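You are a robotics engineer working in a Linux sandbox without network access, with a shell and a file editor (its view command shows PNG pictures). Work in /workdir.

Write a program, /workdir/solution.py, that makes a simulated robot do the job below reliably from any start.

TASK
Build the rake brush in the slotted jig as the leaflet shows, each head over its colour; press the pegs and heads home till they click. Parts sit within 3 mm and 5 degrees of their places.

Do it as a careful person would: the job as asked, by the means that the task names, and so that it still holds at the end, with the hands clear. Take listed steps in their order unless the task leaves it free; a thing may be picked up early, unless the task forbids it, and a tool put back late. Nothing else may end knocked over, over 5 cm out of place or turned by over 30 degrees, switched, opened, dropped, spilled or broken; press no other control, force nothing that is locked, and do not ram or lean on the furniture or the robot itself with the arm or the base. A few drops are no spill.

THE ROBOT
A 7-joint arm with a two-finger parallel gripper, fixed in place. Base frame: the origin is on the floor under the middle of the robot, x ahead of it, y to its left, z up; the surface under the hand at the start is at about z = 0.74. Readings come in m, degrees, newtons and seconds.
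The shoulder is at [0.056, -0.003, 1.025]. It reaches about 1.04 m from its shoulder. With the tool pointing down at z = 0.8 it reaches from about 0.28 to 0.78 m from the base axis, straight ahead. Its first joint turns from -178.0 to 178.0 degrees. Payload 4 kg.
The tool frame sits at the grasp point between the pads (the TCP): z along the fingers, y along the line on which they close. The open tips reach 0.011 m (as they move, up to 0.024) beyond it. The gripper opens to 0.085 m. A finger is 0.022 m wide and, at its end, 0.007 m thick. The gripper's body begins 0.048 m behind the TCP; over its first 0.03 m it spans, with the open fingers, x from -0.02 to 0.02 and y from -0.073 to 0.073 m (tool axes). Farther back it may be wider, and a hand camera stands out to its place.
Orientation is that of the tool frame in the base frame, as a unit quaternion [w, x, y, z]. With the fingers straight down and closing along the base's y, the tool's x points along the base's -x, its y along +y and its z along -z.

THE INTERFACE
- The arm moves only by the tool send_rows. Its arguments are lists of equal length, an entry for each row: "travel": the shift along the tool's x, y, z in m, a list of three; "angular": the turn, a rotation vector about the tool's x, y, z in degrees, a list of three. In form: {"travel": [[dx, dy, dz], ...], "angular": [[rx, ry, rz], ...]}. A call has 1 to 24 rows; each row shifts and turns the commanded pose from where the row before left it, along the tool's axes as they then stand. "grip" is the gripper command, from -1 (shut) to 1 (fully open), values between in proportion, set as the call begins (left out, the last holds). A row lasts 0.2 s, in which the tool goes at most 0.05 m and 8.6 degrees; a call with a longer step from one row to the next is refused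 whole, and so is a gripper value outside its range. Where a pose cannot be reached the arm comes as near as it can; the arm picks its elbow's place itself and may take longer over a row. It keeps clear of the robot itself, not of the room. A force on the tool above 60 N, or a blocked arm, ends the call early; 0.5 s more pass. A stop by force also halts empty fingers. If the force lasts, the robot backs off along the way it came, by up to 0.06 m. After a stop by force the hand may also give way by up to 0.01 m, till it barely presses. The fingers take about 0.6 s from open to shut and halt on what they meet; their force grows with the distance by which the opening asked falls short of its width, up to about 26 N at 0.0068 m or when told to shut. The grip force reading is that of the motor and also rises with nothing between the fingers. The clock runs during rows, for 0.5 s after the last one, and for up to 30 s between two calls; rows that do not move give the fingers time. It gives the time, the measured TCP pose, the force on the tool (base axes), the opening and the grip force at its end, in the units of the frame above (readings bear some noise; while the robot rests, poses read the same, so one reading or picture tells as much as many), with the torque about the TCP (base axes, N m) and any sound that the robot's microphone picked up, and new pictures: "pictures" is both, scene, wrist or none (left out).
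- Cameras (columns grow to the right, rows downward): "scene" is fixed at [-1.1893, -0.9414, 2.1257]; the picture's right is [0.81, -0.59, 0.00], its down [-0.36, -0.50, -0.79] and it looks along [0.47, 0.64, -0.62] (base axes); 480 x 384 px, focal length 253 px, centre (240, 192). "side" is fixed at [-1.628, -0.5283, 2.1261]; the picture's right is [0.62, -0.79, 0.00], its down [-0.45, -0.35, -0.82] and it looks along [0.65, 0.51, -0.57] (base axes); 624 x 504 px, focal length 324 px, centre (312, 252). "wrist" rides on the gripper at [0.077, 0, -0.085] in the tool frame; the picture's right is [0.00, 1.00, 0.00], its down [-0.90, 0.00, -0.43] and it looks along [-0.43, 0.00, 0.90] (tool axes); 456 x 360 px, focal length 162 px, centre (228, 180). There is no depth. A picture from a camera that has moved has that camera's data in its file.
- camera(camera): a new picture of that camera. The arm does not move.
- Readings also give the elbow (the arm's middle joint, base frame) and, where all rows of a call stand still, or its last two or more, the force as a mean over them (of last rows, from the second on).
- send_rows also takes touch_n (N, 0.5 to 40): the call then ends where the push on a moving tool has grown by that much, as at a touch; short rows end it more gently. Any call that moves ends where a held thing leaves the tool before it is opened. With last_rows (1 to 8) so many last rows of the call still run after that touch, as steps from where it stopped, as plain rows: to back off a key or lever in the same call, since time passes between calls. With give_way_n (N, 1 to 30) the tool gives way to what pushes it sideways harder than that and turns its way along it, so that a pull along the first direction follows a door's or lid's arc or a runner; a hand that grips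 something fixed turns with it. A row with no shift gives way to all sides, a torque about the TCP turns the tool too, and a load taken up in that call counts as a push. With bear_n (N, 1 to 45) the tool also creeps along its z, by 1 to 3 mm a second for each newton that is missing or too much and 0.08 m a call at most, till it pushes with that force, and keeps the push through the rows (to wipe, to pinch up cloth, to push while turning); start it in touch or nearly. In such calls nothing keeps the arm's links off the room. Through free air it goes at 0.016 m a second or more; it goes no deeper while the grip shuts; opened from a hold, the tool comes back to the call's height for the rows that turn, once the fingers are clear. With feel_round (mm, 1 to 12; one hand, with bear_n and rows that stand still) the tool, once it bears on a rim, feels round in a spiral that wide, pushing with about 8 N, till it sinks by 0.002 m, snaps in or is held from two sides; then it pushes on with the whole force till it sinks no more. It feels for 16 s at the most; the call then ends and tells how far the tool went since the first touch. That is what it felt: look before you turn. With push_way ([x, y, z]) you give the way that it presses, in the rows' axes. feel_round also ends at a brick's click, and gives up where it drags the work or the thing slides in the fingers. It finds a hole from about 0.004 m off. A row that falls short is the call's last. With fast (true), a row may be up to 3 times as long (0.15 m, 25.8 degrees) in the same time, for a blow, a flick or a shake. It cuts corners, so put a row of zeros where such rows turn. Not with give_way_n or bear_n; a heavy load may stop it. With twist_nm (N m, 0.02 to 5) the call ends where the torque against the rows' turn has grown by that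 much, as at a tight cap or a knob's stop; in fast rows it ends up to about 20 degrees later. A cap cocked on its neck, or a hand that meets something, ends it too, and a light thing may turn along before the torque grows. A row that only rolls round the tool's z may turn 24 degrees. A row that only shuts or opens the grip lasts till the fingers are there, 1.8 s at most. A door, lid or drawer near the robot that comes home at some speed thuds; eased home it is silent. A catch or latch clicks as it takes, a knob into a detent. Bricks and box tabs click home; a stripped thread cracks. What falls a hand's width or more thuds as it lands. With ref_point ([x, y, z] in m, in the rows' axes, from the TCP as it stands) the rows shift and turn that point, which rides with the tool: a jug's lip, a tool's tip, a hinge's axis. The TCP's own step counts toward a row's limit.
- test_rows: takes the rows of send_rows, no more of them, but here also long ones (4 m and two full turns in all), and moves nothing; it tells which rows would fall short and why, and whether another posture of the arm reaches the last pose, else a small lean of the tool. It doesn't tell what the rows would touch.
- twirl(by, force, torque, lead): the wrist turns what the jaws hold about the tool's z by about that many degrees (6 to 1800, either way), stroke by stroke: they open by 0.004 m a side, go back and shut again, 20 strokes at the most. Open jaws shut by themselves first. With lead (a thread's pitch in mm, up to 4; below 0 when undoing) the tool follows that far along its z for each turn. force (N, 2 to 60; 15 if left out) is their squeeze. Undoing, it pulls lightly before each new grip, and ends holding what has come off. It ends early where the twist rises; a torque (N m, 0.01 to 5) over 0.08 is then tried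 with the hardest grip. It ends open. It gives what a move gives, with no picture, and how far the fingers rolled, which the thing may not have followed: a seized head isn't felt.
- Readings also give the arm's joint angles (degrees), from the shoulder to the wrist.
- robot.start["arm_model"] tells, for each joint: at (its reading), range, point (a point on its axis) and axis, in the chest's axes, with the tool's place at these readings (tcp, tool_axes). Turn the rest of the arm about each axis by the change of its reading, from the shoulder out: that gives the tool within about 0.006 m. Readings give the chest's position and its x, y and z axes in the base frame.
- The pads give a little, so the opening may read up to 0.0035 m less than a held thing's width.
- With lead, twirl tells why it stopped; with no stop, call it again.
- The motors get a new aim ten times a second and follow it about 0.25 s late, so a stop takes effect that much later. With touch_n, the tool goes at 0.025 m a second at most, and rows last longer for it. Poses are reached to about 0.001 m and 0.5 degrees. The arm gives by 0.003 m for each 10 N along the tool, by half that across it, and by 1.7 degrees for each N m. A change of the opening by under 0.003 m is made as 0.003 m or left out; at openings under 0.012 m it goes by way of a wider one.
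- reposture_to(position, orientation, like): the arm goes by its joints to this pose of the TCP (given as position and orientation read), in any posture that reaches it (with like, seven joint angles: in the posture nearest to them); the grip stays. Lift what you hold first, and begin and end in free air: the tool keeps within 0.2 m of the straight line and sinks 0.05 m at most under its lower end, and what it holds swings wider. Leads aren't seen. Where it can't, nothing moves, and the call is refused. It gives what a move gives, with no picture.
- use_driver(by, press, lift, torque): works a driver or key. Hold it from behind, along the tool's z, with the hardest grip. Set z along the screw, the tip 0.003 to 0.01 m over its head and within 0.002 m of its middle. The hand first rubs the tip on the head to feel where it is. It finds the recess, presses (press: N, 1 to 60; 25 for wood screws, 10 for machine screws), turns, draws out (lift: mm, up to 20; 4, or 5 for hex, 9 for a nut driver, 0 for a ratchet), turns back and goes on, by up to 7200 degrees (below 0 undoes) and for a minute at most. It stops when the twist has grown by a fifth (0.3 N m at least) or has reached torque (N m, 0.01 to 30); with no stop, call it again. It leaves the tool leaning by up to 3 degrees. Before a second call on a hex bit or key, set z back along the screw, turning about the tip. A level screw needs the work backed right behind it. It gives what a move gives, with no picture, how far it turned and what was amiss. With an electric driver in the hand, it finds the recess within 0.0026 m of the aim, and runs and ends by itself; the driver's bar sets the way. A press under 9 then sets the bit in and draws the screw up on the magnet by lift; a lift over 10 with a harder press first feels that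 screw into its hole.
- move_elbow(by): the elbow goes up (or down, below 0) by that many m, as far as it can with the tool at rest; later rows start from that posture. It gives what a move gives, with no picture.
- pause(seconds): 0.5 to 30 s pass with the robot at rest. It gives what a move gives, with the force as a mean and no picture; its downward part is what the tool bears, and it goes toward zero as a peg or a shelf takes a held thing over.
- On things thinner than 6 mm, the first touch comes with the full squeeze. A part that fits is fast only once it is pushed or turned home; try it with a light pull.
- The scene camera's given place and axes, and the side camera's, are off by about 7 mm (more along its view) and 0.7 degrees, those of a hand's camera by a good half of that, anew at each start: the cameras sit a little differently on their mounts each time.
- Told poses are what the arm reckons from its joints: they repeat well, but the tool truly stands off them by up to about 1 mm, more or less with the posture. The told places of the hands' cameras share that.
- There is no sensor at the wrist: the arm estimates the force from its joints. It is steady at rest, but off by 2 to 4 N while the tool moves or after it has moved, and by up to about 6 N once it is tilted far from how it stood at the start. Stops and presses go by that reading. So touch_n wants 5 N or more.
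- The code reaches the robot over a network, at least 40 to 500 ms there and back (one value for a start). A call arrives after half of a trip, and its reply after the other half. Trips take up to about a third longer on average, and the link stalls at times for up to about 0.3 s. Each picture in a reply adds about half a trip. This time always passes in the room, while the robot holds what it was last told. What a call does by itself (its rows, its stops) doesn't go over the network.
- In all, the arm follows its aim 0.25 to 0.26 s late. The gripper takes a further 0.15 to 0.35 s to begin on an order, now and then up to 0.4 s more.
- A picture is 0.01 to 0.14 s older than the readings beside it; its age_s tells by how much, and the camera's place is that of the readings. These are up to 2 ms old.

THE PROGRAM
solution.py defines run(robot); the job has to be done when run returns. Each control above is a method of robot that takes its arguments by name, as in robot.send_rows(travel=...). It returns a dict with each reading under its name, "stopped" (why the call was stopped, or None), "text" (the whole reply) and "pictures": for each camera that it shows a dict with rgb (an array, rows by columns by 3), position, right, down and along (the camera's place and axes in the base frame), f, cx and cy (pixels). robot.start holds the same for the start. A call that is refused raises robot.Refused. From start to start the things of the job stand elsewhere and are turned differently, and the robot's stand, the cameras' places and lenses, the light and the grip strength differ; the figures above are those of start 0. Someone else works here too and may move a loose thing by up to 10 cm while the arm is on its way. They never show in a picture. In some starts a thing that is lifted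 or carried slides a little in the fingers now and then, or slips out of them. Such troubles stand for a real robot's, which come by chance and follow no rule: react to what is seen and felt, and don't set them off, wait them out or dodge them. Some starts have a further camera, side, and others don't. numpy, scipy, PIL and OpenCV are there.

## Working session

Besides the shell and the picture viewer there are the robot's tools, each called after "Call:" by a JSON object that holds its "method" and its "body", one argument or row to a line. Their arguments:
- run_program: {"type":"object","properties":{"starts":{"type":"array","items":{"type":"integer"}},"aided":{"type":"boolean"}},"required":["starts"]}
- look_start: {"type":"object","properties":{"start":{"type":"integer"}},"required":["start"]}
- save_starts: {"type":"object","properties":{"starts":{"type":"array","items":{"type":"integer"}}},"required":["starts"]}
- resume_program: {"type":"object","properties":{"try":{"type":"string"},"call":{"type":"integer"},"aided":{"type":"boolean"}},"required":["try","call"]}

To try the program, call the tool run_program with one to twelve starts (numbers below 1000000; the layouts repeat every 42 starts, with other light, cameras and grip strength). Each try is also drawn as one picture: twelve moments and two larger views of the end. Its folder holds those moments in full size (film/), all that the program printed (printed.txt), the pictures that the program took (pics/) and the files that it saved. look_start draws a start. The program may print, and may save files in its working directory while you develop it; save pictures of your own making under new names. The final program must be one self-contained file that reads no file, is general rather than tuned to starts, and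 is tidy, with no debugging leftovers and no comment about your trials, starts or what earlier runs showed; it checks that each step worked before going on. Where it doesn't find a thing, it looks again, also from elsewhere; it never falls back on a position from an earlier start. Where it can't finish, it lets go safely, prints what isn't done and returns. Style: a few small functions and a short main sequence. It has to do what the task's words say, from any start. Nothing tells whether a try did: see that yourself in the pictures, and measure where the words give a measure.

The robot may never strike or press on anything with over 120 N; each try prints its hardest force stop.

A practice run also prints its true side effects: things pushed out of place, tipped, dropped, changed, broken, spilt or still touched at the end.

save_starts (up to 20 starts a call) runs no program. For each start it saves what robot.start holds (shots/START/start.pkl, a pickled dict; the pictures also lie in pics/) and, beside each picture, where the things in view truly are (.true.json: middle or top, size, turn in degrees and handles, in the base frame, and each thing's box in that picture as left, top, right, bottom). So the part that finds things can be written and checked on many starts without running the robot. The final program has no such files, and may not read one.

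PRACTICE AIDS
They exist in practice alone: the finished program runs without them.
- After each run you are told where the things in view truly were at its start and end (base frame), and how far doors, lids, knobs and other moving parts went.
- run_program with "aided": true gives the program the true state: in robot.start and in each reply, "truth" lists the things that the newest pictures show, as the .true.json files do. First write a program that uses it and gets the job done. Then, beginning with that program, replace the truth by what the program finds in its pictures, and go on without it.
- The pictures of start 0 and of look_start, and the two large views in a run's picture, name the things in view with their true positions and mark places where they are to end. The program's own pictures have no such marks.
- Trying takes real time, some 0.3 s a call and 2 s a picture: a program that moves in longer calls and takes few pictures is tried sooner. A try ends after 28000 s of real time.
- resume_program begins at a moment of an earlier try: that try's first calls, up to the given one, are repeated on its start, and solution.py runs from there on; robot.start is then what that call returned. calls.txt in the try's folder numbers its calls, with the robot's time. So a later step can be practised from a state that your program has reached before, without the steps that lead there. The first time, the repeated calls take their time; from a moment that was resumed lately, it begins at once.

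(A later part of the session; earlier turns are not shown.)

```bash
cd /workdir/dev; cat src/10_base.py src/20_models.py src/30_arm.py
```

```text
"""Builds the rake brush in its jig: stock, five canes, yoke, two pegs, five heads.

Lengths are in metres. Once the bench is found, everything is reckoned in the bench frame: origin on
the mat under the jig's slot, x away from the robot, y to its left, z up. A part's own frame has its
origin in the middle of its lower end and its z pointing up, as it stands in the finished brush.
"""
from collections import namedtuple
from itertools import islice

import cv2
import numpy as np
from numpy.linalg import inv, norm
from scipy.optimize import linear_sum_assignment
from scipy.spatial.transform import Rotation

X, Y, Z = np.eye(3)
DOWN = np.diag([-1.0, 1.0, -1.0])
RANDOM = np.random.default_rng(1)


class Trouble(Exception):
    """A step didn't work."""


class Lost(Trouble):
    """A part is nowhere to be seen."""


# ---------------------------------------------------------------- poses and solids

def unit(v):
    return v / (norm(v, axis=-1, keepdims=True) + 1e-12)


def turn(axis, degrees):
    return Rotation.from_rotvec(np.multiply.outer(np.radians(degrees), unit(axis))).as_matrix()


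def pose(R=np.eye(3), p=(0, 0, 0)):
    T = np.zeros(np.broadcast_shapes(np.shape(R)[:-2], np.shape(p)[:-1]) + (4, 4))
    T[..., :3, :3], T[..., :3, 3], T[..., 3, 3] = R, p, 1
    return T


def nudged(x):
    """The pose of a shift x[:3] and a rotation vector x[3:6]."""
    return pose(Rotation.from_rotvec(x[3:6]).as_matrix(), x[:3])


def shifted(T, by):
    return pose(T[..., :3, :3], T[..., :3, 3] + by)


def raised(T, by):
    return shifted(T, np.multiply.outer(by, Z))


def apply(T, points):
    return np.asarray(points) @ T[:3, :3].T + T[:3, 3]


def angle_between(a, b):
    return np.degrees(np.arccos(np.clip(np.sum(unit(a) * unit(b), -1), -1, 1)))


def grid(*axes):
    return np.stack(np.meshgrid(*axes, indexing="ij"), -1)


Solid = namedtuple("Solid", "stuff pose half round")


def box(stuff, centre, half, R=np.eye(3)):
    return Solid(stuff, pose(R, centre), np.array(half), False)


def rod(stuff, low, high, radius, x=0.0, y=0.0):
    return Solid(stuff, pose(p=(x, y, (low + high) / 2)), np.array([radius, radius, (high - low) / 2]), True)


def corners(solid):
    return apply(solid.pose, grid(*[(-h, h) for h in solid.half]).reshape(-1, 3))


def placed(T, solids):
    return [s._replace(pose=T @ s.pose) for s in solids]


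def distance(points, solid):
    local = np.abs((points - solid.pose[:3, 3]) @ solid.pose[:3, :3])
    if solid.round:
        local[..., 0] = np.hypot(local[..., 0], local[..., 1])
        local[..., 1] = -1
    beyond = local - solid.half
    return norm(np.maximum(beyond, 0), axis=-1) + np.minimum(beyond.max(-1), 0)


def hit(origin, rays, solid):
    """After how many of their lengths the rays meet the solid (infinite if they miss it)."""
    o, d = (origin - solid.pose[:3, 3]) @ solid.pose[:3, :3], rays @ solid.pose[:3, :3] + 1e-12
    middle, half = -o / d, solid.half / np.abs(d)
    if solid.round:
        flat = np.sum(d[..., :2] ** 2, -1, keepdims=True)
        middle[..., :2] = -np.sum(o[..., :2] * d[..., :2], -1, keepdims=True) / flat
        square = middle[..., :1] ** 2 - (np.sum(o[..., :2] ** 2, -1, keepdims=True) - solid.half[0] ** 2) / flat
        half[..., :2] = np.sqrt(np.maximum(square, 0))
    near, far = (middle - half).max(-1), (middle + half).min(-1)
    return np.where((near < far) & (far > 0), near, np.inf)


def balls_in(solids):
    """Balls (x, y, z, radius) that about fill these solids."""
    balls = []
    for s in solids:
        r = s.half.min()
        centres = grid(*[np.linspace(r - h, h - r, 1 + int(np.ceil(1.4 * (h - r) / r))) for h in s.half])
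        balls += [(*c, r) for c in apply(s.pose, centres.reshape(-1, 3))]
    return np.array(balls).reshape(-1, 4)


def clearance(poses, balls, solids, enough=0.02):
    """For each pose, the least gap between the balls carried by it and the solids."""
    points = balls[:, :3] @ poses[:, :3, :3].transpose(0, 2, 1) + poses[:, None, :3, 3]
    gaps = np.full(points.shape[:2], enough)
    pad = balls[:, 3:] + enough
    low, high = points.min(0, initial=9) - pad, points.max(0, initial=-9) + pad
    for s in solids:
        extent = np.abs(s.pose[:3, :3]) @ s.half
        near = np.all((low < s.pose[:3, 3] + extent) & (high > s.pose[:3, 3] - extent), 1)
        if near.any():
            gaps[:, near] = np.minimum(gaps[:, near], distance(points[:, near], s) - balls[near, 3])
    return gaps.min(1)


# ---------------------------------------------------------------- the bench, the parts and the hand

TABLE_HEIGHT = 0.74
MAT = box("mat", (0.1, 0, -0.1), (0.32, 1.2, 0.1))
JIG = box("walnut", (0, 0, 0.023), (0.037, 0.058, 0.023))
LABEL = box("other", (-0.037, 0, 0.024), (0.0003, 0.058, 0.019))
CANE_RACK = box("beech", (0.045, 0.19, 0.009), (0.04, 0.1, 0.009))
PIN_RACK = box("beech", (0.03, -0.19, 0.006), (0.025, 0.1, 0.006))
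PINS = [rod("beech", 0.01, 0.022, 0.005, 0.03, -0.19 + 0.04 * i) for i in range(-2, 3)]
TAPES = [box("tape", (0.02, y, 0), (0.24, 0.009, 0.0006)) for y in (0.32, -0.32)]
OTHER_BAYS = [box("other", (-0.11, -0.57, 0.035), (0.021, 0.2, 0.037)),
              box("other", (-0.005, -0.585, 0.035), (0.035, 0.2, 0.037)),
              box("other", (-0.11, 0.57, 0.012), (0.025, 0.203, 0.013)),
              box("other", (-0.01, 0.6, 0.04), (0.03, 0.187, 0.04))]
LEAFLET = [box("other", (0.092, 0, 0.125), (0.022, 0.214, 0.154), turn(Y, 30)),
           box("other", (0.125, 0, 0.05), (0.07, 0.214, 0.05))]
OTHER_LEAFLETS = placed(pose(p=(0.118, 0.6, 0)), LEAFLET) + placed(pose(p=(0.118, -0.615, 0)), LEAFLET)
FIXED = [MAT, JIG, LABEL, CANE_RACK, PIN_RACK] + PINS + TAPES + OTHER_BAYS + OTHER_LEAFLETS

CANE_HOLES = [pose(p=(0.067, 0.19 + 0.041 * i, 0.005)) for i in range(-2, 3)]
COLOURS = ["flax", "pine", "rush", "heather", "hemp"]
ROW, PEG_PLACE = 0.022 * np.arange(-2, 3), 0.066

# width: between the pads; grippable: the stretch that they may take, best at "balance"; home: the height of the
# lower end in the finished brush; entry: its height where it meets its place; release: where the fingers let go.
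Kind = namedtuple("Kind", "name length width grippable balance home entry release solids")
STOCK = Kind("stock", 0.112, 0.026, (0.002, 0.062), 0.08, 0.006, 0.046, 0.026,
             [box("beech", (0, 0, 0.05), (0.011, 0.013, 0.05)), box("beech", (0, 0, 0.101), (0.011, 0.076, 0.011))]
             + [box("beech", (0, 0.038 * s, 0.0855), (0.011, 0.034, 0.01), turn(X, 21.5 * s)) for s in (1, -1)])
CANE = Kind("cane", 0.066, 0.012, (0.024, 0.065), 0.055, 0.102, 0.118, 0.102,
            [rod("cane", 0, 0.066, 0.006), rod("cane", 0.016, 0.021, 0.008)])
YOKE = Kind("yoke", 0.01, 0.022, (-0.075, 0.075), 0, 0.123, 0.168, 0.123,
            [box("cherry", (0, 0, 0.005), (0.011, 0.076, 0.005))])
PEG = Kind("peg", 0.041, 0.013, (0.027, 0.041), 0.034, 0.106, 0.133, 0.113,
           [rod("peg", 0, 0.027, 0.003), rod("peg", 0.027, 0.041, 0.0065)])
PEG_ON_ITS_TIP = pose(p=0.027 * Z) @ pose(turn(Y, -8)) @ pose(p=-0.027 * Z)
HEADS = [Kind(f"{colour} head", 0.068, 0.018, (0.004, 0.066), 0.03, 0.153, 0.168, 0.153,
              [rod("twine", 0, 0.014, 0.0093), rod(colour, 0.014, 0.068, 0.0093)]) for colour in COLOURS]

ARM_LENGTH, HAND_LENGTH, FULL_OPENING = 0.735, 0.31, 0.085
CAMERA_MOUNT = pose(turn(Y, -25.5) @ turn(Z, 90), (0.077, 0, -0.0845))


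def floor_under(points):
    """The height of the mat, the jig or a rack at these places."""
    return sum(2 * s.half[2] * (distance(points * (1, 1, 0) + 0.001 * Z, s) < 0) for s in (JIG, CANE_RACK, PIN_RACK))


def tip_reach(opening):
    """How far the finger tips stand beyond the TCP; they swing forward as they close."""
    return np.sqrt(0.0575 ** 2 - (opening / 2 - 0.0057) ** 2) - 0.033


def finger_solids(opening):
    y, z = opening / 2, tip_reach(opening)
    solids = []
    for s in (1, -1):
        solids += [box("hand", (0, s * (y + 0.0036), z - 0.0188), (0.011, 0.0036, 0.0188)),
                   box("hand", (0, s * (y + 0.0095), z - 0.027), (0.008, 0.0045, 0.015)),
                   box("hand", (0, s * (y + 0.013), z - 0.057), (0.018, 0.011, 0.017)),
                   box("hand", (0, s * (y + 0.026), z - 0.056), (0.0135, 0.012, 0.012))]
    return solids


def hand_balls(opening):
    """Balls for the fingers, the gripper's body, the camera and the wrist, in the tool frame."""
    y, z = opening / 2, tip_reach(opening)
    tips = [(a, s * (y + b), z - 0.001, 0.001) for a in np.linspace(-0.01, 0.01, 5) for b in (0.001, 0.006)
            for s in (1, -1)]
    body = [(0, b, -0.066, 0.021) for b in np.linspace(-0.053, 0.053, 7)]
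    body += [(0, 0, c, 0.042) for c in (-0.1, -0.125)] + [(0, 0, c, 0.049) for c in np.arange(-0.31, -0.14, 0.027)]
    block = [(a, b, c, 0.011) for a in (-0.038, -0.052) for b in (-0.014, 0, 0.014) for c in (-0.089, -0.105, -0.121)]
    cameras = [(0.083, 0, -0.098, 0.024), (0.055, 0, -0.112, 0.016)]
    cameras += [(0.058, b, -0.155, 0.022) for b in np.linspace(-0.032, 0.032, 5)]
    return np.vstack([balls_in(finger_solids(opening)), tips, body, block, cameras])
# ---------------------------------------------------------------- the arm

DETOURS = sorted(grid((0, -0.05, 0.05), (0, -0.08, 0.08), np.arange(0, 0.42, 0.03)).reshape(-1, 3),
                 key=lambda detour: np.abs(detour) @ (2.1, 2.2, 1))


class Kinematics:
    """Forward and inverse kinematics, for many postures at once."""

    def __init__(self, start, base):
        model = start["arm_model"]
        chest = base @ pose(np.array(start["chest axes"]).T, start["chest position"])
        self.base = base
        self.at = np.radians(model["at"])
        self.low, self.high = np.radians(model["range"]).T
        self.points = apply(chest, model["point"])
        self.axes = unit(np.array(model["axis"]) @ chest[:3, :3].T)
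        self.tool = chest @ pose(Rotation.from_matrix(np.array(model["tool_axes"]).T).as_matrix(), model["tcp"])

    def forward(self, q):
        """The tool's poses, and a point on each joint's axis with that axis."""
        R, p = np.tile(np.eye(3), (len(q), 1, 1)), np.zeros((len(q), 3))
        points, axes = [], []
        for point, axis, angle in zip(self.points, self.axes, (q - self.at).T):
            points.append(R @ point + p)
            axes.append(R @ axis)
            R = R @ Rotation.from_rotvec(angle[:, None] * axis).as_matrix()
            p = points[-1] - R @ point
        return pose(R, p) @ self.tool, np.stack(points, 1), np.stack(axes, 1)

    def solve(self, goals, q, rounds=30, upright=0.1):
        """Postures for the goals from the first guesses q, and which of them arrive."""
        low, high = self.low + np.radians(6), self.high - np.radians(6)
        q = np.clip(q, low, high)
        for i in range(rounds):
            T, points, axes = self.forward(q)
            twist = Rotation.from_matrix(goals[..., :3, :3] @ T[:, :3, :3].transpose(0, 2, 1)).as_rotvec()
            error = np.hstack([goals[..., :3, 3] - T[:, :3, 3], 0.3 * twist])
            J = np.concatenate([np.cross(axes, T[:, None, :3, 3] - points), 0.3 * axes], 2)
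            ease = -0.15 * ((2 * q - low - high) / (high - low)) ** 7
            ease[:, 2] -= upright * q[:, 2]
            ease *= i < rounds - 8
            rest = error - np.einsum("nj,njk->nk", ease, J)
            step = ease + (J @ np.linalg.solve(J.transpose(0, 2, 1) @ J + 2e-4 * np.eye(6), rest[..., None]))[..., 0]
            q = np.clip(q + step / np.maximum(1, np.abs(step).max(1, keepdims=True) / 0.4), low, high)
        return q, norm(error, axis=1) < 0.001

    def strain(self, q):
        """Grows as a posture nears a joint's limit, a stretched elbow or a straight wrist."""
        room = np.degrees(np.minimum(q - self.low, self.high - q))
        room[:, 3] = np.minimum(room[:, 3], np.degrees(q[:, 3]) - 15)
        straight = np.exp(-(np.degrees(q[:, 5]) / 18) ** 2)
        return 3 * np.exp(-np.maximum(room, 0) / 8).sum(1) + straight + 0.5 * q[:, 2] ** 2 + 0.1 * q[:, 4] ** 2

    def stretch(self, goals):
        """A quick guess at the strain of reaching far out; infinite for goals out of reach."""
        spare = ARM_LENGTH - norm(goals[:, :3, 3] - HAND_LENGTH * goals[:, :3, 2] - self.points[1], axis=1)
        return np.where(spare > 0.01, 3 * np.exp(-np.abs(spare) / 0.015), np.inf)

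    def postures(self, goals, near, calm=0.0):
        """For each goal the easiest posture and its cost (infinite if none); "calm" prices swings of the wrist."""
        wrist = apply(inv(self.base), goals[:, :3, 3] - HAND_LENGTH * goals[:, :3, 2])
        seeds = np.radians([(0, 35, 0, 85, j5, j6, j7) for j5, j6 in ((0, 60), (100, 60), (-100, 60), (0, -50))
                            for j7 in (-110, 0, 110)])
        near = np.broadcast_to(near, (len(goals), 7))[:, None]
        q = np.concatenate([np.tile(seeds, (len(goals), 1, 1)), near], 1)
        q[:, :-1, 0] = np.arctan2(wrist[:, 1:2], wrist[:, :1] - 0.06)
        each = q.shape[1]
        q, arrives = self.solve(np.repeat(goals, each, 0), q.reshape(-1, 7))
        way = np.abs(q - np.repeat(near[:, 0], each, 0))
        cost = self.strain(q) + 0.25 * way.max(1) + calm * np.maximum(way[:, [2, 4, 5]].sum(1) - 2, 0)
        cost = np.where(arrives & (np.abs(q[:, 2]) < 1.6), cost, np.inf).reshape(-1, each)
        best = cost.argmin(1) + each * np.arange(len(goals))
        return q[best], cost.min(1)

    def gaps(self, q, balls, solids):
        """For each posture, the least gap that the hand with its load, and the forearm, keep."""
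        T, points, _ = self.forward(q)
        forearm = pose(p=np.linspace(points[:, 3], points[:, 5], 8).reshape(-1, 3))
        return np.minimum(clearance(T, balls, solids),
                          clearance(forearm, np.array([[0, 0, 0, 0.05]]), solids).reshape(8, -1).min(0))


class Arm:
    """The robot, with its readings and moves given in the bench frame."""

    def __init__(self, robot):
        self.robot, self.reading = robot, robot.start
        self.load, self.clicks = [], 0
        self.rebase(np.eye(4))

    def rebase(self, bench):
        self.base = inv(bench)
        self.kinematics = Kinematics(self.robot.start, self.base)
        self.note({**self.reading, "heard": None})
        self.aim = self.tool

    def note(self, reading):
        w, x, y, z = reading["orientation"]
        self.reading, self.opening = reading, reading["width"]
        self.tool = self.base @ pose(Rotation.from_quat([x, y, z, w]).as_matrix(), reading["position"])
        self.q = np.radians(reading["joint angles"])
        self.clicks += "snap" in str(reading.get("heard"))
        return reading

    def balls(self):
        return np.vstack([hand_balls(self.opening), balls_in(self.load)])

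    def rest(self, rows, **options):
        return self.note(self.robot.send_rows(travel=[[0, 0, 0]] * rows, angular=[[0, 0, 0]] * rows, **options))

    def grip(self, opening):
        return self.rest(1, grip=float(np.clip(2 * opening / FULL_OPENING - 1, -1, 1)))

    def line(self, goal, step=0.02, **options):
        """Moves the tool straight to the goal. Rows start from the commanded pose, kept in self.aim."""
        shift = goal[:3, 3] - self.aim[:3, 3]
        twist = Rotation.from_matrix(self.aim[:3, :3].T @ goal[:3, :3]).as_rotvec()
        count = int(np.clip(np.ceil(max(norm(shift) / step, np.degrees(norm(twist)) / 5)), 1, 24))
        axes = self.aim[:3, :3] @ Rotation.from_rotvec(np.outer(np.arange(count) / count, twist)).as_matrix()
        reading = self.note(self.robot.send_rows(travel=(shift @ axes / count).tolist(),
                                                 angular=[(np.degrees(twist) / count).tolist()] * count, **options))
        left = unit(shift) @ (goal[:3, 3] - self.tool[:3, 3]) if reading["stopped"] else 0
        self.aim = shifted(goal, -left * unit(shift))
        if self.load and self.opening < 0.003:
            raise Trouble("a part slipped out of the fingers")
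        return reading

    def lower(self, goal, force=7, step=0.02):
        """Goes gently down to the goal, or to a touch; gives the height that is left."""
        self.line(goal, step, touch_n=force)
        return self.tool[2, 3] - goal[2, 3]

    def route(self, q, detour):
        """Postures on the way to q along the straight line, shifted aside and kept above its lower end by the detour."""
        count = int(np.ceil(np.abs(q - self.q).max() / np.radians(50)))
        share = np.linspace(0, 1, count + 1)[:, None]
        vias = self.q + share * (q - self.q)
        tools = self.kinematics.forward(vias)[0]
        line = tools[0, :3, 3] + share * (tools[-1, :3, 3] - tools[0, :3, 3])
        lifts = np.maximum(line[:, 2].min() + detour[2] - line[:, 2], 0)
        tools[:, :3, 3] = line + detour * (1, 1, 0) + np.outer(lifts, Z)
        pulled, arrives = self.kinematics.solve(tools, vias, rounds=16, upright=0)
        vias[:, 1] -= np.sign(vias[:, 1]) * lifts / 0.6
        vias[arrives] = pulled[arrives]
        wanted = norm(tools[:, :3, 3] - line, axis=1) > 0.005
        wanted[1:-1] = True
        return np.vstack([vias[wanted], q])

    def travel(self, goal, posture, solids):
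        """Goes through free air to the goal, in about this posture and no higher than it has to."""
        (q,), _ = self.kinematics.solve(goal[None], posture[None], upright=0.02)
        ends, balls = np.array([self.q, q]), self.balls()
        tools = self.kinematics.forward(ends)[0]
        if norm(tools[1] - goal) > 0.01:
            raise Trouble("a pose is out of reach")
        near = [clearance(tools, balls, [s]).min() < 0.004 for s in solids]
        groups = [[s for s, n in zip(solids, near) if not n]] + [[s] for s, n in zip(solids, near) if n]
        at_ends = [self.kinematics.gaps(ends, balls, group) for group in groups]
        for detour in DETOURS:
            route = self.route(q, detour)
            path = np.linspace(np.vstack([self.q, route[:-1]]), route, 14)[1:].reshape(-1, 7)
            away = norm(self.kinematics.forward(path)[0][:, None, :3, 3] - tools[:, :3, 3], axis=2)
            more = 0.05 * np.maximum(away - 0.04, 0)
            needed = [np.min(np.minimum(gap - 0.001, gap / 3) + more, 1).clip(max=0.015) for gap in at_ends]
            if all(np.all(self.kinematics.gaps(path, balls, group) >= n) for group, n in zip(groups, needed)):
                for via in route:
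                    self.swing(via)
                return
        raise Trouble("no free way for the arm")

    def swing(self, q, splits=4):
        """Turns the joints to the posture q; a swing that is refused is tried in two halves."""
        aim = self.kinematics.forward(q[None])[0][0]
        tool = inv(self.base) @ aim
        x, y, z, w = Rotation.from_matrix(tool[:3, :3]).as_quat()
        try:
            self.note(self.robot.reposture_to(position=tool[:3, 3].tolist(), orientation=[w, x, y, z],
                                              like=np.degrees(q).tolist()))
        except self.robot.Refused as refusal:
            if not splits:
                raise Trouble(f"the arm refused a move: {refusal}")
            self.swing((self.q + q) / 2, splits - 1)
            return self.swing(q, splits - 1)
        self.aim = self.tool if self.reading["stopped"] else aim
        if self.reading["stopped"]:
            raise Trouble(f"the arm was stopped: {self.reading['stopped']}")
```

```bash
cd /workdir/dev; cat src/40_bench.py src/45_parts.py
```

```text
# ---------------------------------------------------------------- pictures, and the bench in them

class Picture:
    """A picture of the hand camera."""

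    def __init__(self, shot, opening):
        axes = np.array([shot["right"], shot["down"], shot["along"]]).T
        self.told = self.camera = pose(Rotation.from_matrix(axes).as_matrix(), shot["position"])
        self.focal, self.centre = shot["f"], np.array([shot["cx"], shot["cy"]]) - 0.5
        self.rgb = cv2.GaussianBlur(shot["rgb"].astype("f4"), (0, 0), 0.6)
        self.opening = opening
        self.open_view = self.past_the_hand()

    def project(self, points, camera=None):
        local = apply(inv(self.camera if camera is None else camera), points)
        return self.focal * local[..., :2] / np.maximum(local[..., 2:], 1e-3) + self.centre

    def past_the_hand(self):
        """1 where neither the hand nor the picture's rim is in the way."""
        mask = np.zeros(self.rgb.shape[:2], "u1")
        mask[3:-3, 3:-3] = 1
        y, z = self.opening / 2, tip_reach(self.opening)
        links = [box("hand", (0, s * (y + 0.028), z - 0.075), (0.016, 0.016, 0.03)) for s in (1, -1)]
        for s in finger_solids(self.opening) + links + [box("hand", (0, 0, -0.075), (0.03, 0.07, 0.012))]:
            pixels = np.clip(self.project(corners(s._replace(half=s.half + 0.003)), CAMERA_MOUNT), -3000, 3000)
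            cv2.fillConvexPoly(mask, cv2.convexHull(pixels.round().astype("i4")), 0)
        return mask.astype("f4")


def sample(image, pixels):
    """The image's values at these places, 0 outside it."""
    places = np.clip(pixels, -9, 9999).reshape(len(pixels), -1, 2).astype("f4")
    values = cv2.remap(image, places[..., 0], places[..., 1], cv2.INTER_LINEAR)
    return values.reshape(pixels.shape[:-1] + image.shape[2:])


def correlate(image, template):
    """Correlation with the template's middle laid on each pixel."""
    return cv2.filter2D(image.astype("f4"), -1, template.astype("f4"), borderType=cv2.BORDER_CONSTANT)


def guess_bench(pictures, table_height):
    """Matches the warm colours of racks, tapes and floor; gives the match's worth and the bench's pose."""
    step = 0.006
    ground = grid(np.arange(-0.3, 1.3, step), np.arange(-1.2, 1.2, step), [table_height + 0.01])[:, :, 0]
    warmth, count = 0, 0
    for picture in pictures:
        red, _, blue = np.moveaxis(picture.rgb + 5, 2, 0)
        pixels = picture.project(ground, picture.told)
        warmth += sample((red - blue) / (red + blue) * picture.open_view, pixels)
        count += sample(picture.open_view, pixels)
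    seen = count > 0.9
    warmth = warmth * seen / np.maximum(count, 0.9)
    around = grid(*[np.arange(-70, 71) * step] * 2, [0])[:, :, 0]
    best = (-1, None)
    for yaw in range(-90, 91, 3):
        spots = around @ turn(Z, yaw)
        window = (np.abs(spots[..., 0] + 0.07) < 0.18) & (np.abs(spots[..., 1]) < 0.36)
        warm = np.any([distance(spots, s) < 1e-6 for s in [CANE_RACK, PIN_RACK] + TAPES], 0) | (spots[..., 0] < -0.22)
        warm = (warm + 0.5 * (distance(spots, JIG) < 1e-6)) * window
        n, a, b = correlate(seen, window) + 1, correlate(warmth, window), correlate(seen, warm)
        spread = (np.maximum(correlate(warmth ** 2, window) - a * a / n, 1)
                  * np.maximum(correlate(seen, warm ** 2) - b * b / n, 1))
        match = (correlate(warmth, warm) - a * b / n) * np.sqrt(n / window.sum() / spread)
        if match.max() > best[0]:
            best = (match.max(), pose(turn(Z, yaw), ground.reshape(-1, 3)[match.argmax()] - 0.01 * Z))
    return best


def outline(chain, count):
    """Points along a chain of corners, each paired with one a little farther on."""
    start, way = np.array(chain)[:-1, None], np.diff(chain, axis=0)[:, None]
    points = start + way * np.linspace(0.08, 0.92, count)[:, None]
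    return np.stack([points, points + 1e-4 * unit(way)], 2).reshape(-1, 2, 3)


def top_outline(solid, count):
    """The top's rim, run round with the inside on the left."""
    signs = np.array([(-1, -1, 1), (1, -1, 1), (1, 1, 1), (-1, 1, 1), (-1, -1, 1)])
    return outline(apply(solid.pose, signs * solid.half), count)


def nearest_edges(picture, pairs, polarity, reach):
    """Looks across each outline point for an edge (polarity 1: brighter on the left; 0: either way)."""
    along = unit(pairs[:, 1] - pairs[:, 0])
    across = along[:, ::-1] * (1, -1)
    offsets = np.arange(-reach - 1, reach + 1.01, 0.25)
    line = pairs[:, :1] + offsets[:, None] * across[:, None]
    profile = np.mean([sample(picture.rgb, line + k * along[:, None]) for k in (-0.7, 0, 0.7)], 0)
    change, offsets = profile[:, 4:] - profile[:, :-4], offsets[2:-2]
    slope = norm(change, axis=2) * (change[..., 0] * polarity[:, None] >= 0)
    slope = cv2.GaussianBlur(slope, (7, 1), 1.5)
    peak = (slope[:, 1:-1] >= slope[:, 2:]) & (slope[:, 1:-1] >= slope[:, :-2])
    i = np.argmax(peak * (slope * np.exp(-0.5 * (offsets / reach) ** 2))[:, 1:-1], 1) + 1
    a, b, c = (slope[np.arange(len(i)), i + k] for k in (-1, 0, 1))
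    offset = offsets[i] + 0.25 * np.clip(0.5 * (a - c) / np.minimum(a - 2 * b + c, -1e-6), -1, 1)
    return pairs[:, 0] + offset[:, None] * across, across, (b > 4) & peak.any(1)


def fit_edges(pictures, project, polarity, spread, reaches, always=0):
    """Fits values x, expected within their spread, so that the outline project(x) lies on edges.

    The last points, as many as "always", count even where the hand is. Gives x and the share that fits.
    """
    x = np.zeros(len(spread))
    for reach in reaches:
        found, weights = [], []
        for picture, pairs in zip(pictures, project(x)):
            found.append(nearest_edges(picture, pairs, polarity, reach))
            weights.append(1.0 * (sample(picture.open_view, pairs[:, 0]) > 0.99))
            weights[-1][len(pairs) - always:] = 0.1
        places, across, sharp = (np.concatenate(f) for f in zip(*found))
        weights = np.concatenate(weights)

        def misses(values):
            return np.sum((np.concatenate(project(values))[:, 0] - places) * across, 1)

        miss = misses(x)
        J = np.stack([(misses(x + 1e-5 * e) - miss) / 1e-5 for e in np.eye(len(x))], 1)
        step = np.zeros(len(x))
        for scale in max(0.3, reach / 4) * np.array([2] * 3 + [1] * 7):
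            w = 2 * weights * sharp / (1 + ((miss + J @ step) / scale) ** 2) ** 2
            step = -np.linalg.solve(J.T @ (w[:, None] * J) + np.diag(spread ** -2.0), J.T @ (w * miss) + x / spread ** 2)
        x = x + step
    return x, np.sum(weights * sharp * (np.abs(miss + J @ step) < 0.7)) / max(weights.sum(), 1)


def calibrate(pictures, bench, eye):
    """Refines the bench's pose and the camera's true seat on its mount from edges of bench and pads."""
    slot = box("walnut", (0, 0, 0.023), (0.0114, 0.0135, 0.023))
    shapes = [(top_outline(JIG, 10), 0), (top_outline(slot, 4), -1), (top_outline(CANE_RACK, 12), 1),
              (top_outline(PIN_RACK, 12), 1)]
    shapes += [(top_outline(tape, 12).reshape(4, 12, 2, 3)[::2].reshape(-1, 2, 3), 1) for tape in TAPES]
    points = np.vstack([s for s, _ in shapes])
    y, z = FULL_OPENING / 2, tip_reach(FULL_OPENING)
    pads = np.vstack([outline([(0.011, a, z - 0.008), (0.011, a, z - 0.0376), (0.011, b, z - 0.0376),
                               (0.011, b, z - 0.008)], 5)
                      for a, b in ((y + 0.0015, y + 0.0069), (-y - 0.0069, -y - 0.0015))])
    polarity = np.concatenate([[sign] * len(s) for s, sign in shapes] + [[1] * len(pads)])

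    def project(x):
        world, seat = apply(bench @ nudged(x[:6]), points), eye @ nudged(x[6:])
        return [np.vstack([p.project(world, p.told @ seat), p.project(pads, CAMERA_MOUNT @ seat)]) for p in pictures]

    spread = np.array([0.02, 0.02, 1e-5, 1e-5, 1e-5, 0.05, 0.006, 0.006, 0.012, 0.01, 0.01, 0.01])
    x, share = fit_edges(pictures, project, polarity, spread, (8, 6, 4, 3, 2, 1.5, 1.5), len(pads))
    return bench @ nudged(x[:6]), eye @ nudged(x[6:]), share


def find_leaflet(pictures):
    """The pose of the leaflet's foot, from the clean steps of colour across its lower and side edges."""
    card = outline([(0.05, 0.21, 0.092)] + [(0, y, 0.005) for y in np.linspace(0.21, -0.21, 5)] + [(0.05, -0.21, 0.092)], 8)
    inward = np.cross(turn(Y, -60) @ Z, unit(card[:, 1] - card[:, 0]))
    yaw, x, y = grid(np.arange(-6, 7, 1.5), np.arange(0.09, 0.15, 0.003), np.arange(-0.12, 0.12, 0.004)).reshape(-1, 3).T
    guesses = pose(turn(Z, yaw), np.c_[x, y, 0 * x])
    lines = [(card[:, 0] + depth * inward) @ guesses[:, :3, :3].transpose(0, 2, 1) + guesses[:, None, :3, 3]
             for depth in (0.008, 0.004, -0.004, -0.008)]
    contrast = 0
    for picture in pictures:
        shade = np.where(picture.open_view[..., None], np.log(picture.rgb + 10), np.nan)
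        steps = norm(np.diff([sample(shade, picture.project(line)) for line in lines], axis=0), axis=-1)
        contrast += np.nansum(np.clip(steps[1] - steps[0] - steps[2], 0, 0.3), 1)
    return guesses[contrast.argmax()]

# ---------------------------------------------------------------- finding the parts

# Log brightness, warmth and greenness relative to the mat; spreads of brightness, along and across the hue.
STUFFS = {
    "mat": (-0.05, 0.005, 0, 0.16, 0.022, 0.01), "tape": (0.38, 0.33, 0.09, 0.1, 0.08, 0.022),
    "walnut": (-0.25, 0.44, -0.01, 0.35, 0.1, 0.022), "beech": (0.2, 0.47, 0.07, 0.22, 0.08, 0.016),
    "cherry": (-0.15, 0.66, 0, 0.4, 0.14, 0.025), "cane": (-0.3, 0.62, 0.17, 0.28, 0.15, 0.035),
    "peg": (-0.42, 0.35, -0.01, 0.24, 0.11, 0.016), "twine": (-0.28, 0.55, 0.12, 0.3, 0.14, 0.022),
    "flax": (-0.14, 0.8, 0.255, 0.27, 0.24, 0.026), "pine": (-0.4, 1.0, -0.05, 0.26, 0.27, 0.05),
    "rush": (-0.58, 0.17, 0.32, 0.28, 0.13, 0.032), "heather": (-0.87, 0.14, -0.02, 0.32, 0.07, 0.016),
    "hemp": (0.2, 0.115, 0.025, 0.27, 0.045, 0.01)}
STUFF_NUMBER = {name: i for i, name in enumerate([*STUFFS, "other"])}
TO_SHADES = np.array([[1 / 3, 1, -0.5], [1 / 3, 0, 1], [1 / 3, -1, -0.5]], "f4")


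def blur(image, sigma):
    return cv2.GaussianBlur(image.astype("f4"), (0, 0), sigma)


def likelihood(shade, stuff):
    light, warm, green, *spread = STUFFS[stuff]
    a, b = unit(np.array([warm, green]))
    off = (shade - np.float32([light, warm, green])) @ np.float32(np.array([[1, 0, 0], [0, a, -b], [0, b, a]]) / spread)
    fall = 1 / (1 + np.einsum("...i,...i", off, off) / 7)
    return fall ** 5 / np.float32(np.prod(spread))


class View:
    """A picture, or a cut from it, in colours relative to the mat's."""

    def __init__(self, camera, focal, centre, shade, open_view):
        self.camera, self.focal, self.centre, self.shade, self.open_view = camera, focal, centre, shade, open_view
        pixels = grid(*map(range, open_view.shape))[..., ::-1]
        self.rays = np.float32(np.dstack([(pixels - centre) / focal, np.ones(open_view.shape)]) @ camera[:3, :3].T)
        self.empty = np.full(open_view.shape, 9, "f4"), np.full(open_view.shape, STUFF_NUMBER["other"], "u1")

    project = Picture.project

    def render(self, solids, onto=None):
        """For each pixel, the depth at which it meets these solids and the number of the stuff there."""
        depth, stuff = (layer.copy() for layer in onto or self.empty)
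        for solid in solids:
            seen_at = self.project(corners(solid))
            (u0, v0), (u1, v1) = np.clip([seen_at.min(0), seen_at.max(0) + 2], 0, 9999).astype(int)
            window = np.s_[v0:v1, u0:u1]
            if depth[window].size:
                met = hit(self.camera[:3, 3], self.rays[window], solid)
                stuff[window][met < depth[window]] = STUFF_NUMBER[solid.stuff]
                depth[window] = np.minimum(depth[window], met)
        return depth, stuff

    def cut(self, point, size, pixels=128):
        """The square round a point, about that many metres wide."""
        zoom = pixels / size * apply(inv(self.camera), point)[2] / self.focal
        shift = pixels / 2 - zoom * self.project(point)
        warp = np.c_[zoom * np.eye(2), shift]
        return View(self.camera, zoom * self.focal, zoom * self.centre + shift,
                    *(cv2.warpAffine(image, warp, (pixels, pixels)) for image in (self.shade, self.open_view)))

    def evidence(self, kind, behind):
        """For each stuff of a kind, how far each pixel speaks for it (1) or against it (-1)."""
        if not hasattr(self, "likely"):
            self.likely = {stuff: likelihood(self.shade, stuff) for stuff in STUFFS}
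        near = {stuff: cv2.dilate(np.uint8(behind == i), np.ones((5, 5))) for stuff, i in STUFF_NUMBER.items()}
        expected = sum(near[stuff] * self.likely[stuff] for stuff in STUFFS) + 0.5
        anything = sum(self.likely.values())
        usable = (self.open_view > 0.99) & (behind != STUFF_NUMBER["other"])
        own = {s.stuff for s in kind.solids}
        expected += sum(3 * likelihood(4 * self.shade, stuff) for stuff in own)  # rims, half mixed with the mat
        mine = sum(self.likely[stuff] for stuff in own)
        foreign = 0.15 * (anything - mine)
        return {stuff: usable * (self.likely[stuff] - expected - 0.5 * foreign) / (mine + expected + foreign)
                for stuff in own}


def view_of(picture, fixed):
    view = View(picture.camera, picture.focal, picture.centre, np.log(picture.rgb + 8) @ TO_SHADES, picture.open_view)
    view.fixed = view.render(fixed)
    small, mat = view.shade[::4, ::4], ((view.fixed[1] == STUFF_NUMBER["mat"]) & (view.open_view > 0))[::4, ::4]
    level = np.median(small[mat], 0) if mat.any() else small.mean((0, 1))
    for _ in range(3):
        weight = (mat * np.exp(-np.sum(((small - level) / (0.4, 0.12, 0.06)) ** 2, -1)))[..., None] + 1e-9
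        mean = np.sum(weight * small, (0, 1)) / weight.sum()
        level = (blur(weight * small, 8) + 1e-3 * mean) / (blur(weight, 8)[..., None] + 1e-3)
    view.shade = view.shade - cv2.resize(np.float32(level), view.shade.shape[1::-1])
    light, warm, green = np.moveaxis(view.shade, 2, 0)
    glare = (picture.rgb.max(-1) > 235) & (light > 0.1) & (warm < 0.1) & (green < 0.045)
    view.shade[glare, 1:] = STUFFS["hemp"][1:3]
    view.open_view = view.open_view * ~(glare & (blur(view.fixed[1] == STUFF_NUMBER["tape"], 1) > 0.1))
    return view


def middle_of(kind, where):
    return apply(where, kind.length / 2 * Z)


def lying(kind, x=0.0, y=0.0, yaw=0.0):
    """The pose of a part that lies flat on the mat with its middle at (x, y)."""
    R = np.eye(3) if kind is YOKE else turn(Y, 90)
    height = -min(corners(s)[:, 2].min() for s in placed(pose(R), kind.solids))
    return pose(turn(Z, yaw), (x, y, height)) @ pose(R, -kind.length / 2 * R[:, 2] * (1, 1, 0))


def propped(kind, where):
    return middle_of(kind, where)[2] > middle_of(kind, lying(kind))[2] + 0.002


def likely_places(kind, views, others, count, near=None):
    """The flat poses that match best in a map of the mat, drawn from all the views."""
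    step, flat = 0.002, lying(kind)
    height = middle_of(kind, flat)[2]
    ground = grid(np.arange(-0.27, 0.3, step), np.arange(-0.46, 0.46, step), [height])[:, :, 0]
    if near is not None:
        ground = grid(*[np.arange(-0.11, 0.11, step)] * 2, [height])[:, :, 0] + near * (1, 1, 0)
    ground[..., 2] += floor_under(ground)
    maps, total = {s.stuff: 0 for s in kind.solids}, 10
    for view in views:
        depth, behind = view.render(others, view.fixed)
        pixels, sight = view.project(ground), ground - view.camera[:3, 3]
        weight = (sample(view.open_view * (behind != STUFF_NUMBER["other"]), pixels) * sight[..., 2] ** 6 / np.sum(sight ** 2, -1) ** 5
                  * (sample(depth, pixels) > sight @ view.camera[:3, 2] - 0.012))
        total += weight
        for stuff, evidence in view.evidence(kind, behind).items():
            maps[stuff] += weight * sample(evidence, pixels)
    around, yaws = grid(*[np.arange(-45, 46) * step] * 2, [height])[:, :, 0], np.arange(0, 360, 10)
    match = np.zeros((len(yaws),) + ground.shape[:2], "f4")
    for layer, yaw in zip(match, yaws):
        for stuff in maps:
            solids = [s for s in placed(lying(kind, yaw=yaw), kind.solids) if s.stuff == stuff]
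            shape = np.any([distance(around, s) < 0 for s in solids], 0)
            layer += correlate(maps[stuff] / total, shape) / np.sqrt(shape.sum())
    places = []
    for _ in range(count):
        k, i, j = np.unravel_index(match.argmax(), match.shape)
        places.append(raised(lying(kind, *ground[i, j, :2], yaws[k]), ground[i, j, 2] - height))
        match[np.cos(np.radians(yaws - yaws[k])) > 0.7, max(i - 8, 0):i + 9, max(j - 8, 0):j + 9] = -1e9
    return places


def align(kind, where, cuts, freedom):
    """Shifts and turns a pose till the part's outline fits in the cuts; gives it with the fit's worth."""
    middle, stiffness = pose(p=middle_of(kind, where)), np.array(freedom) ** -2.0
    x = np.zeros(6)
    for sigma in (5, 4, 3, 2, 2, 1.5, 1.2, 1.2):
        H, g, votes = np.diag(stiffness), -stiffness * x, {s.stuff: [] for s in kind.solids}
        solids = placed(middle @ nudged(x) @ inv(middle) @ where, kind.solids)
        for cut, ground, evidence in cuts:
            depth, stuff = cut.render(solids)
            inside, shown = depth < 9, (depth < ground + 0.004) | (depth == 9)
            depth = blur(depth * inside, sigma) / (blur(inside, sigma) + 1e-6)
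            for name, speaks in evidence.items():
                mask, sure = stuff == STUFF_NUMBER[name], np.abs(speaks) * shown
                votes[name] += [speaks[mask & (sure > 0)]]
                dv, du = np.gradient(blur(mask, sigma))
                rim = np.hypot(du, dv) > 0.03 / sigma
                slope = np.c_[du[rim], dv[rim]] @ cut.camera[:3, :2].T
                slope -= np.sum(slope * cut.rays[rim], 1, keepdims=True) * cut.camera[:3, 2]
                slope *= -cut.focal / np.maximum(depth[rim, None], 0.02)
                lever = cut.camera[:3, 3] + cut.rays[rim] * depth[rim, None] - middle[:3, 3] - x[:3]
                J = np.c_[slope, np.cross(lever, slope)]
                H += J.T @ (J * blur(sure, sigma)[rim, None])
                g += J.T @ blur(sure * ((speaks > 0) * 1.0 - mask), sigma)[rim]
        x = x + np.linalg.solve(H, g)
    worth = np.mean([sum(map(np.sum, v)) / (sum(map(len, v)) + 100) for v in votes.values()])
    return middle @ nudged(x) @ inv(middle) @ where, worth


def cuts_round(kind, where, views, known):
    """For the nearest views: a cut round the part, the depth of what is known there, and the evidence."""
    middle, cuts = middle_of(kind, where), []
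    size = 2 * max(norm(corners(s) - middle, axis=1).max() for s in placed(where, kind.solids)) + 0.035
    for view in sorted(views, key=lambda v: norm(v.camera[:3, 3] - middle)):
        ahead = apply(inv(view.camera), middle)[2] > 0.04
        if len(cuts) < 5 and ahead and sample(blur(view.open_view, 4), view.project(middle[None]))[0] > 0.3:
            cut = view.cut(middle, size)
            ground, behind = cut.render(known)
            cuts.append((cut, ground, cut.evidence(kind, behind)))
    return cuts


def fit_lying(kind, guess, views, known):
    """The pose and the fit's worth; a part lies flat unless it is clearly seen propped up on something."""
    cuts, sliding = cuts_round(kind, guess, views, known), (0.05, 0.05, 1e-6, 1e-5, 1e-5, 0.5)
    ahead = guess[:3, 0 if kind is YOKE else 2]
    middle, yaw = middle_of(kind, guess), np.degrees(np.arctan2(ahead[1], ahead[0]))
    guesses = [raised(lying(kind, *middle[:2], yaw + about), floor)
               for about in ((0, 180) if kind is CANE else (0,)) for floor in {0, floor_under(middle)}]
    flat, worth = max((align(kind, guess, cuts, sliding) for guess in guesses), key=lambda fit: fit[1])
    rocking = 0.5 if kind is PEG or kind in HEADS else 0.05
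    free, free_worth = align(kind, flat, cuts, (0.05, 0.05, 0.01, rocking, rocking, 0.5))
    gaps = clearance(np.array([flat, free]), balls_in(kind.solids), known)
    leaning = propped(kind, free) and abs(middle_of(kind, free)[2] - middle_of(kind, flat)[2]) > 0.003
    if leaning and (free_worth > worth + 0.03 or gaps[0] < -0.003):
        return free, free_worth + 30 * min(gaps[1] + 0.005, 0)
    if kind is PEG and free[2, 2] > 0.1:
        flat, worth = align(kind, flat @ PEG_ON_ITS_TIP, cuts, sliding)
    return flat, worth + 30 * min(gaps[0] + 0.005, 0)


def fit_standing(kind, where, views, known):
    """How well a part that stands in a known place fits the views."""
    return align(kind, where, cuts_round(kind, where, views, known), (1e-3, 1e-3, 1e-6, 1e-5, 1e-5, 1e-5))[1]


def find(kind, views, fixed, others, near=None):
    """The pose of the best match for this kind among the views, and its worth."""
    fits = []
    for place in likely_places(kind, views, others, 3, near):
        fits.append(fit_lying(kind, place, views, fixed + others))
        if fits[-1][1] > 0.45:
            break
    return max(fits, key=lambda fit: fit[1])
```

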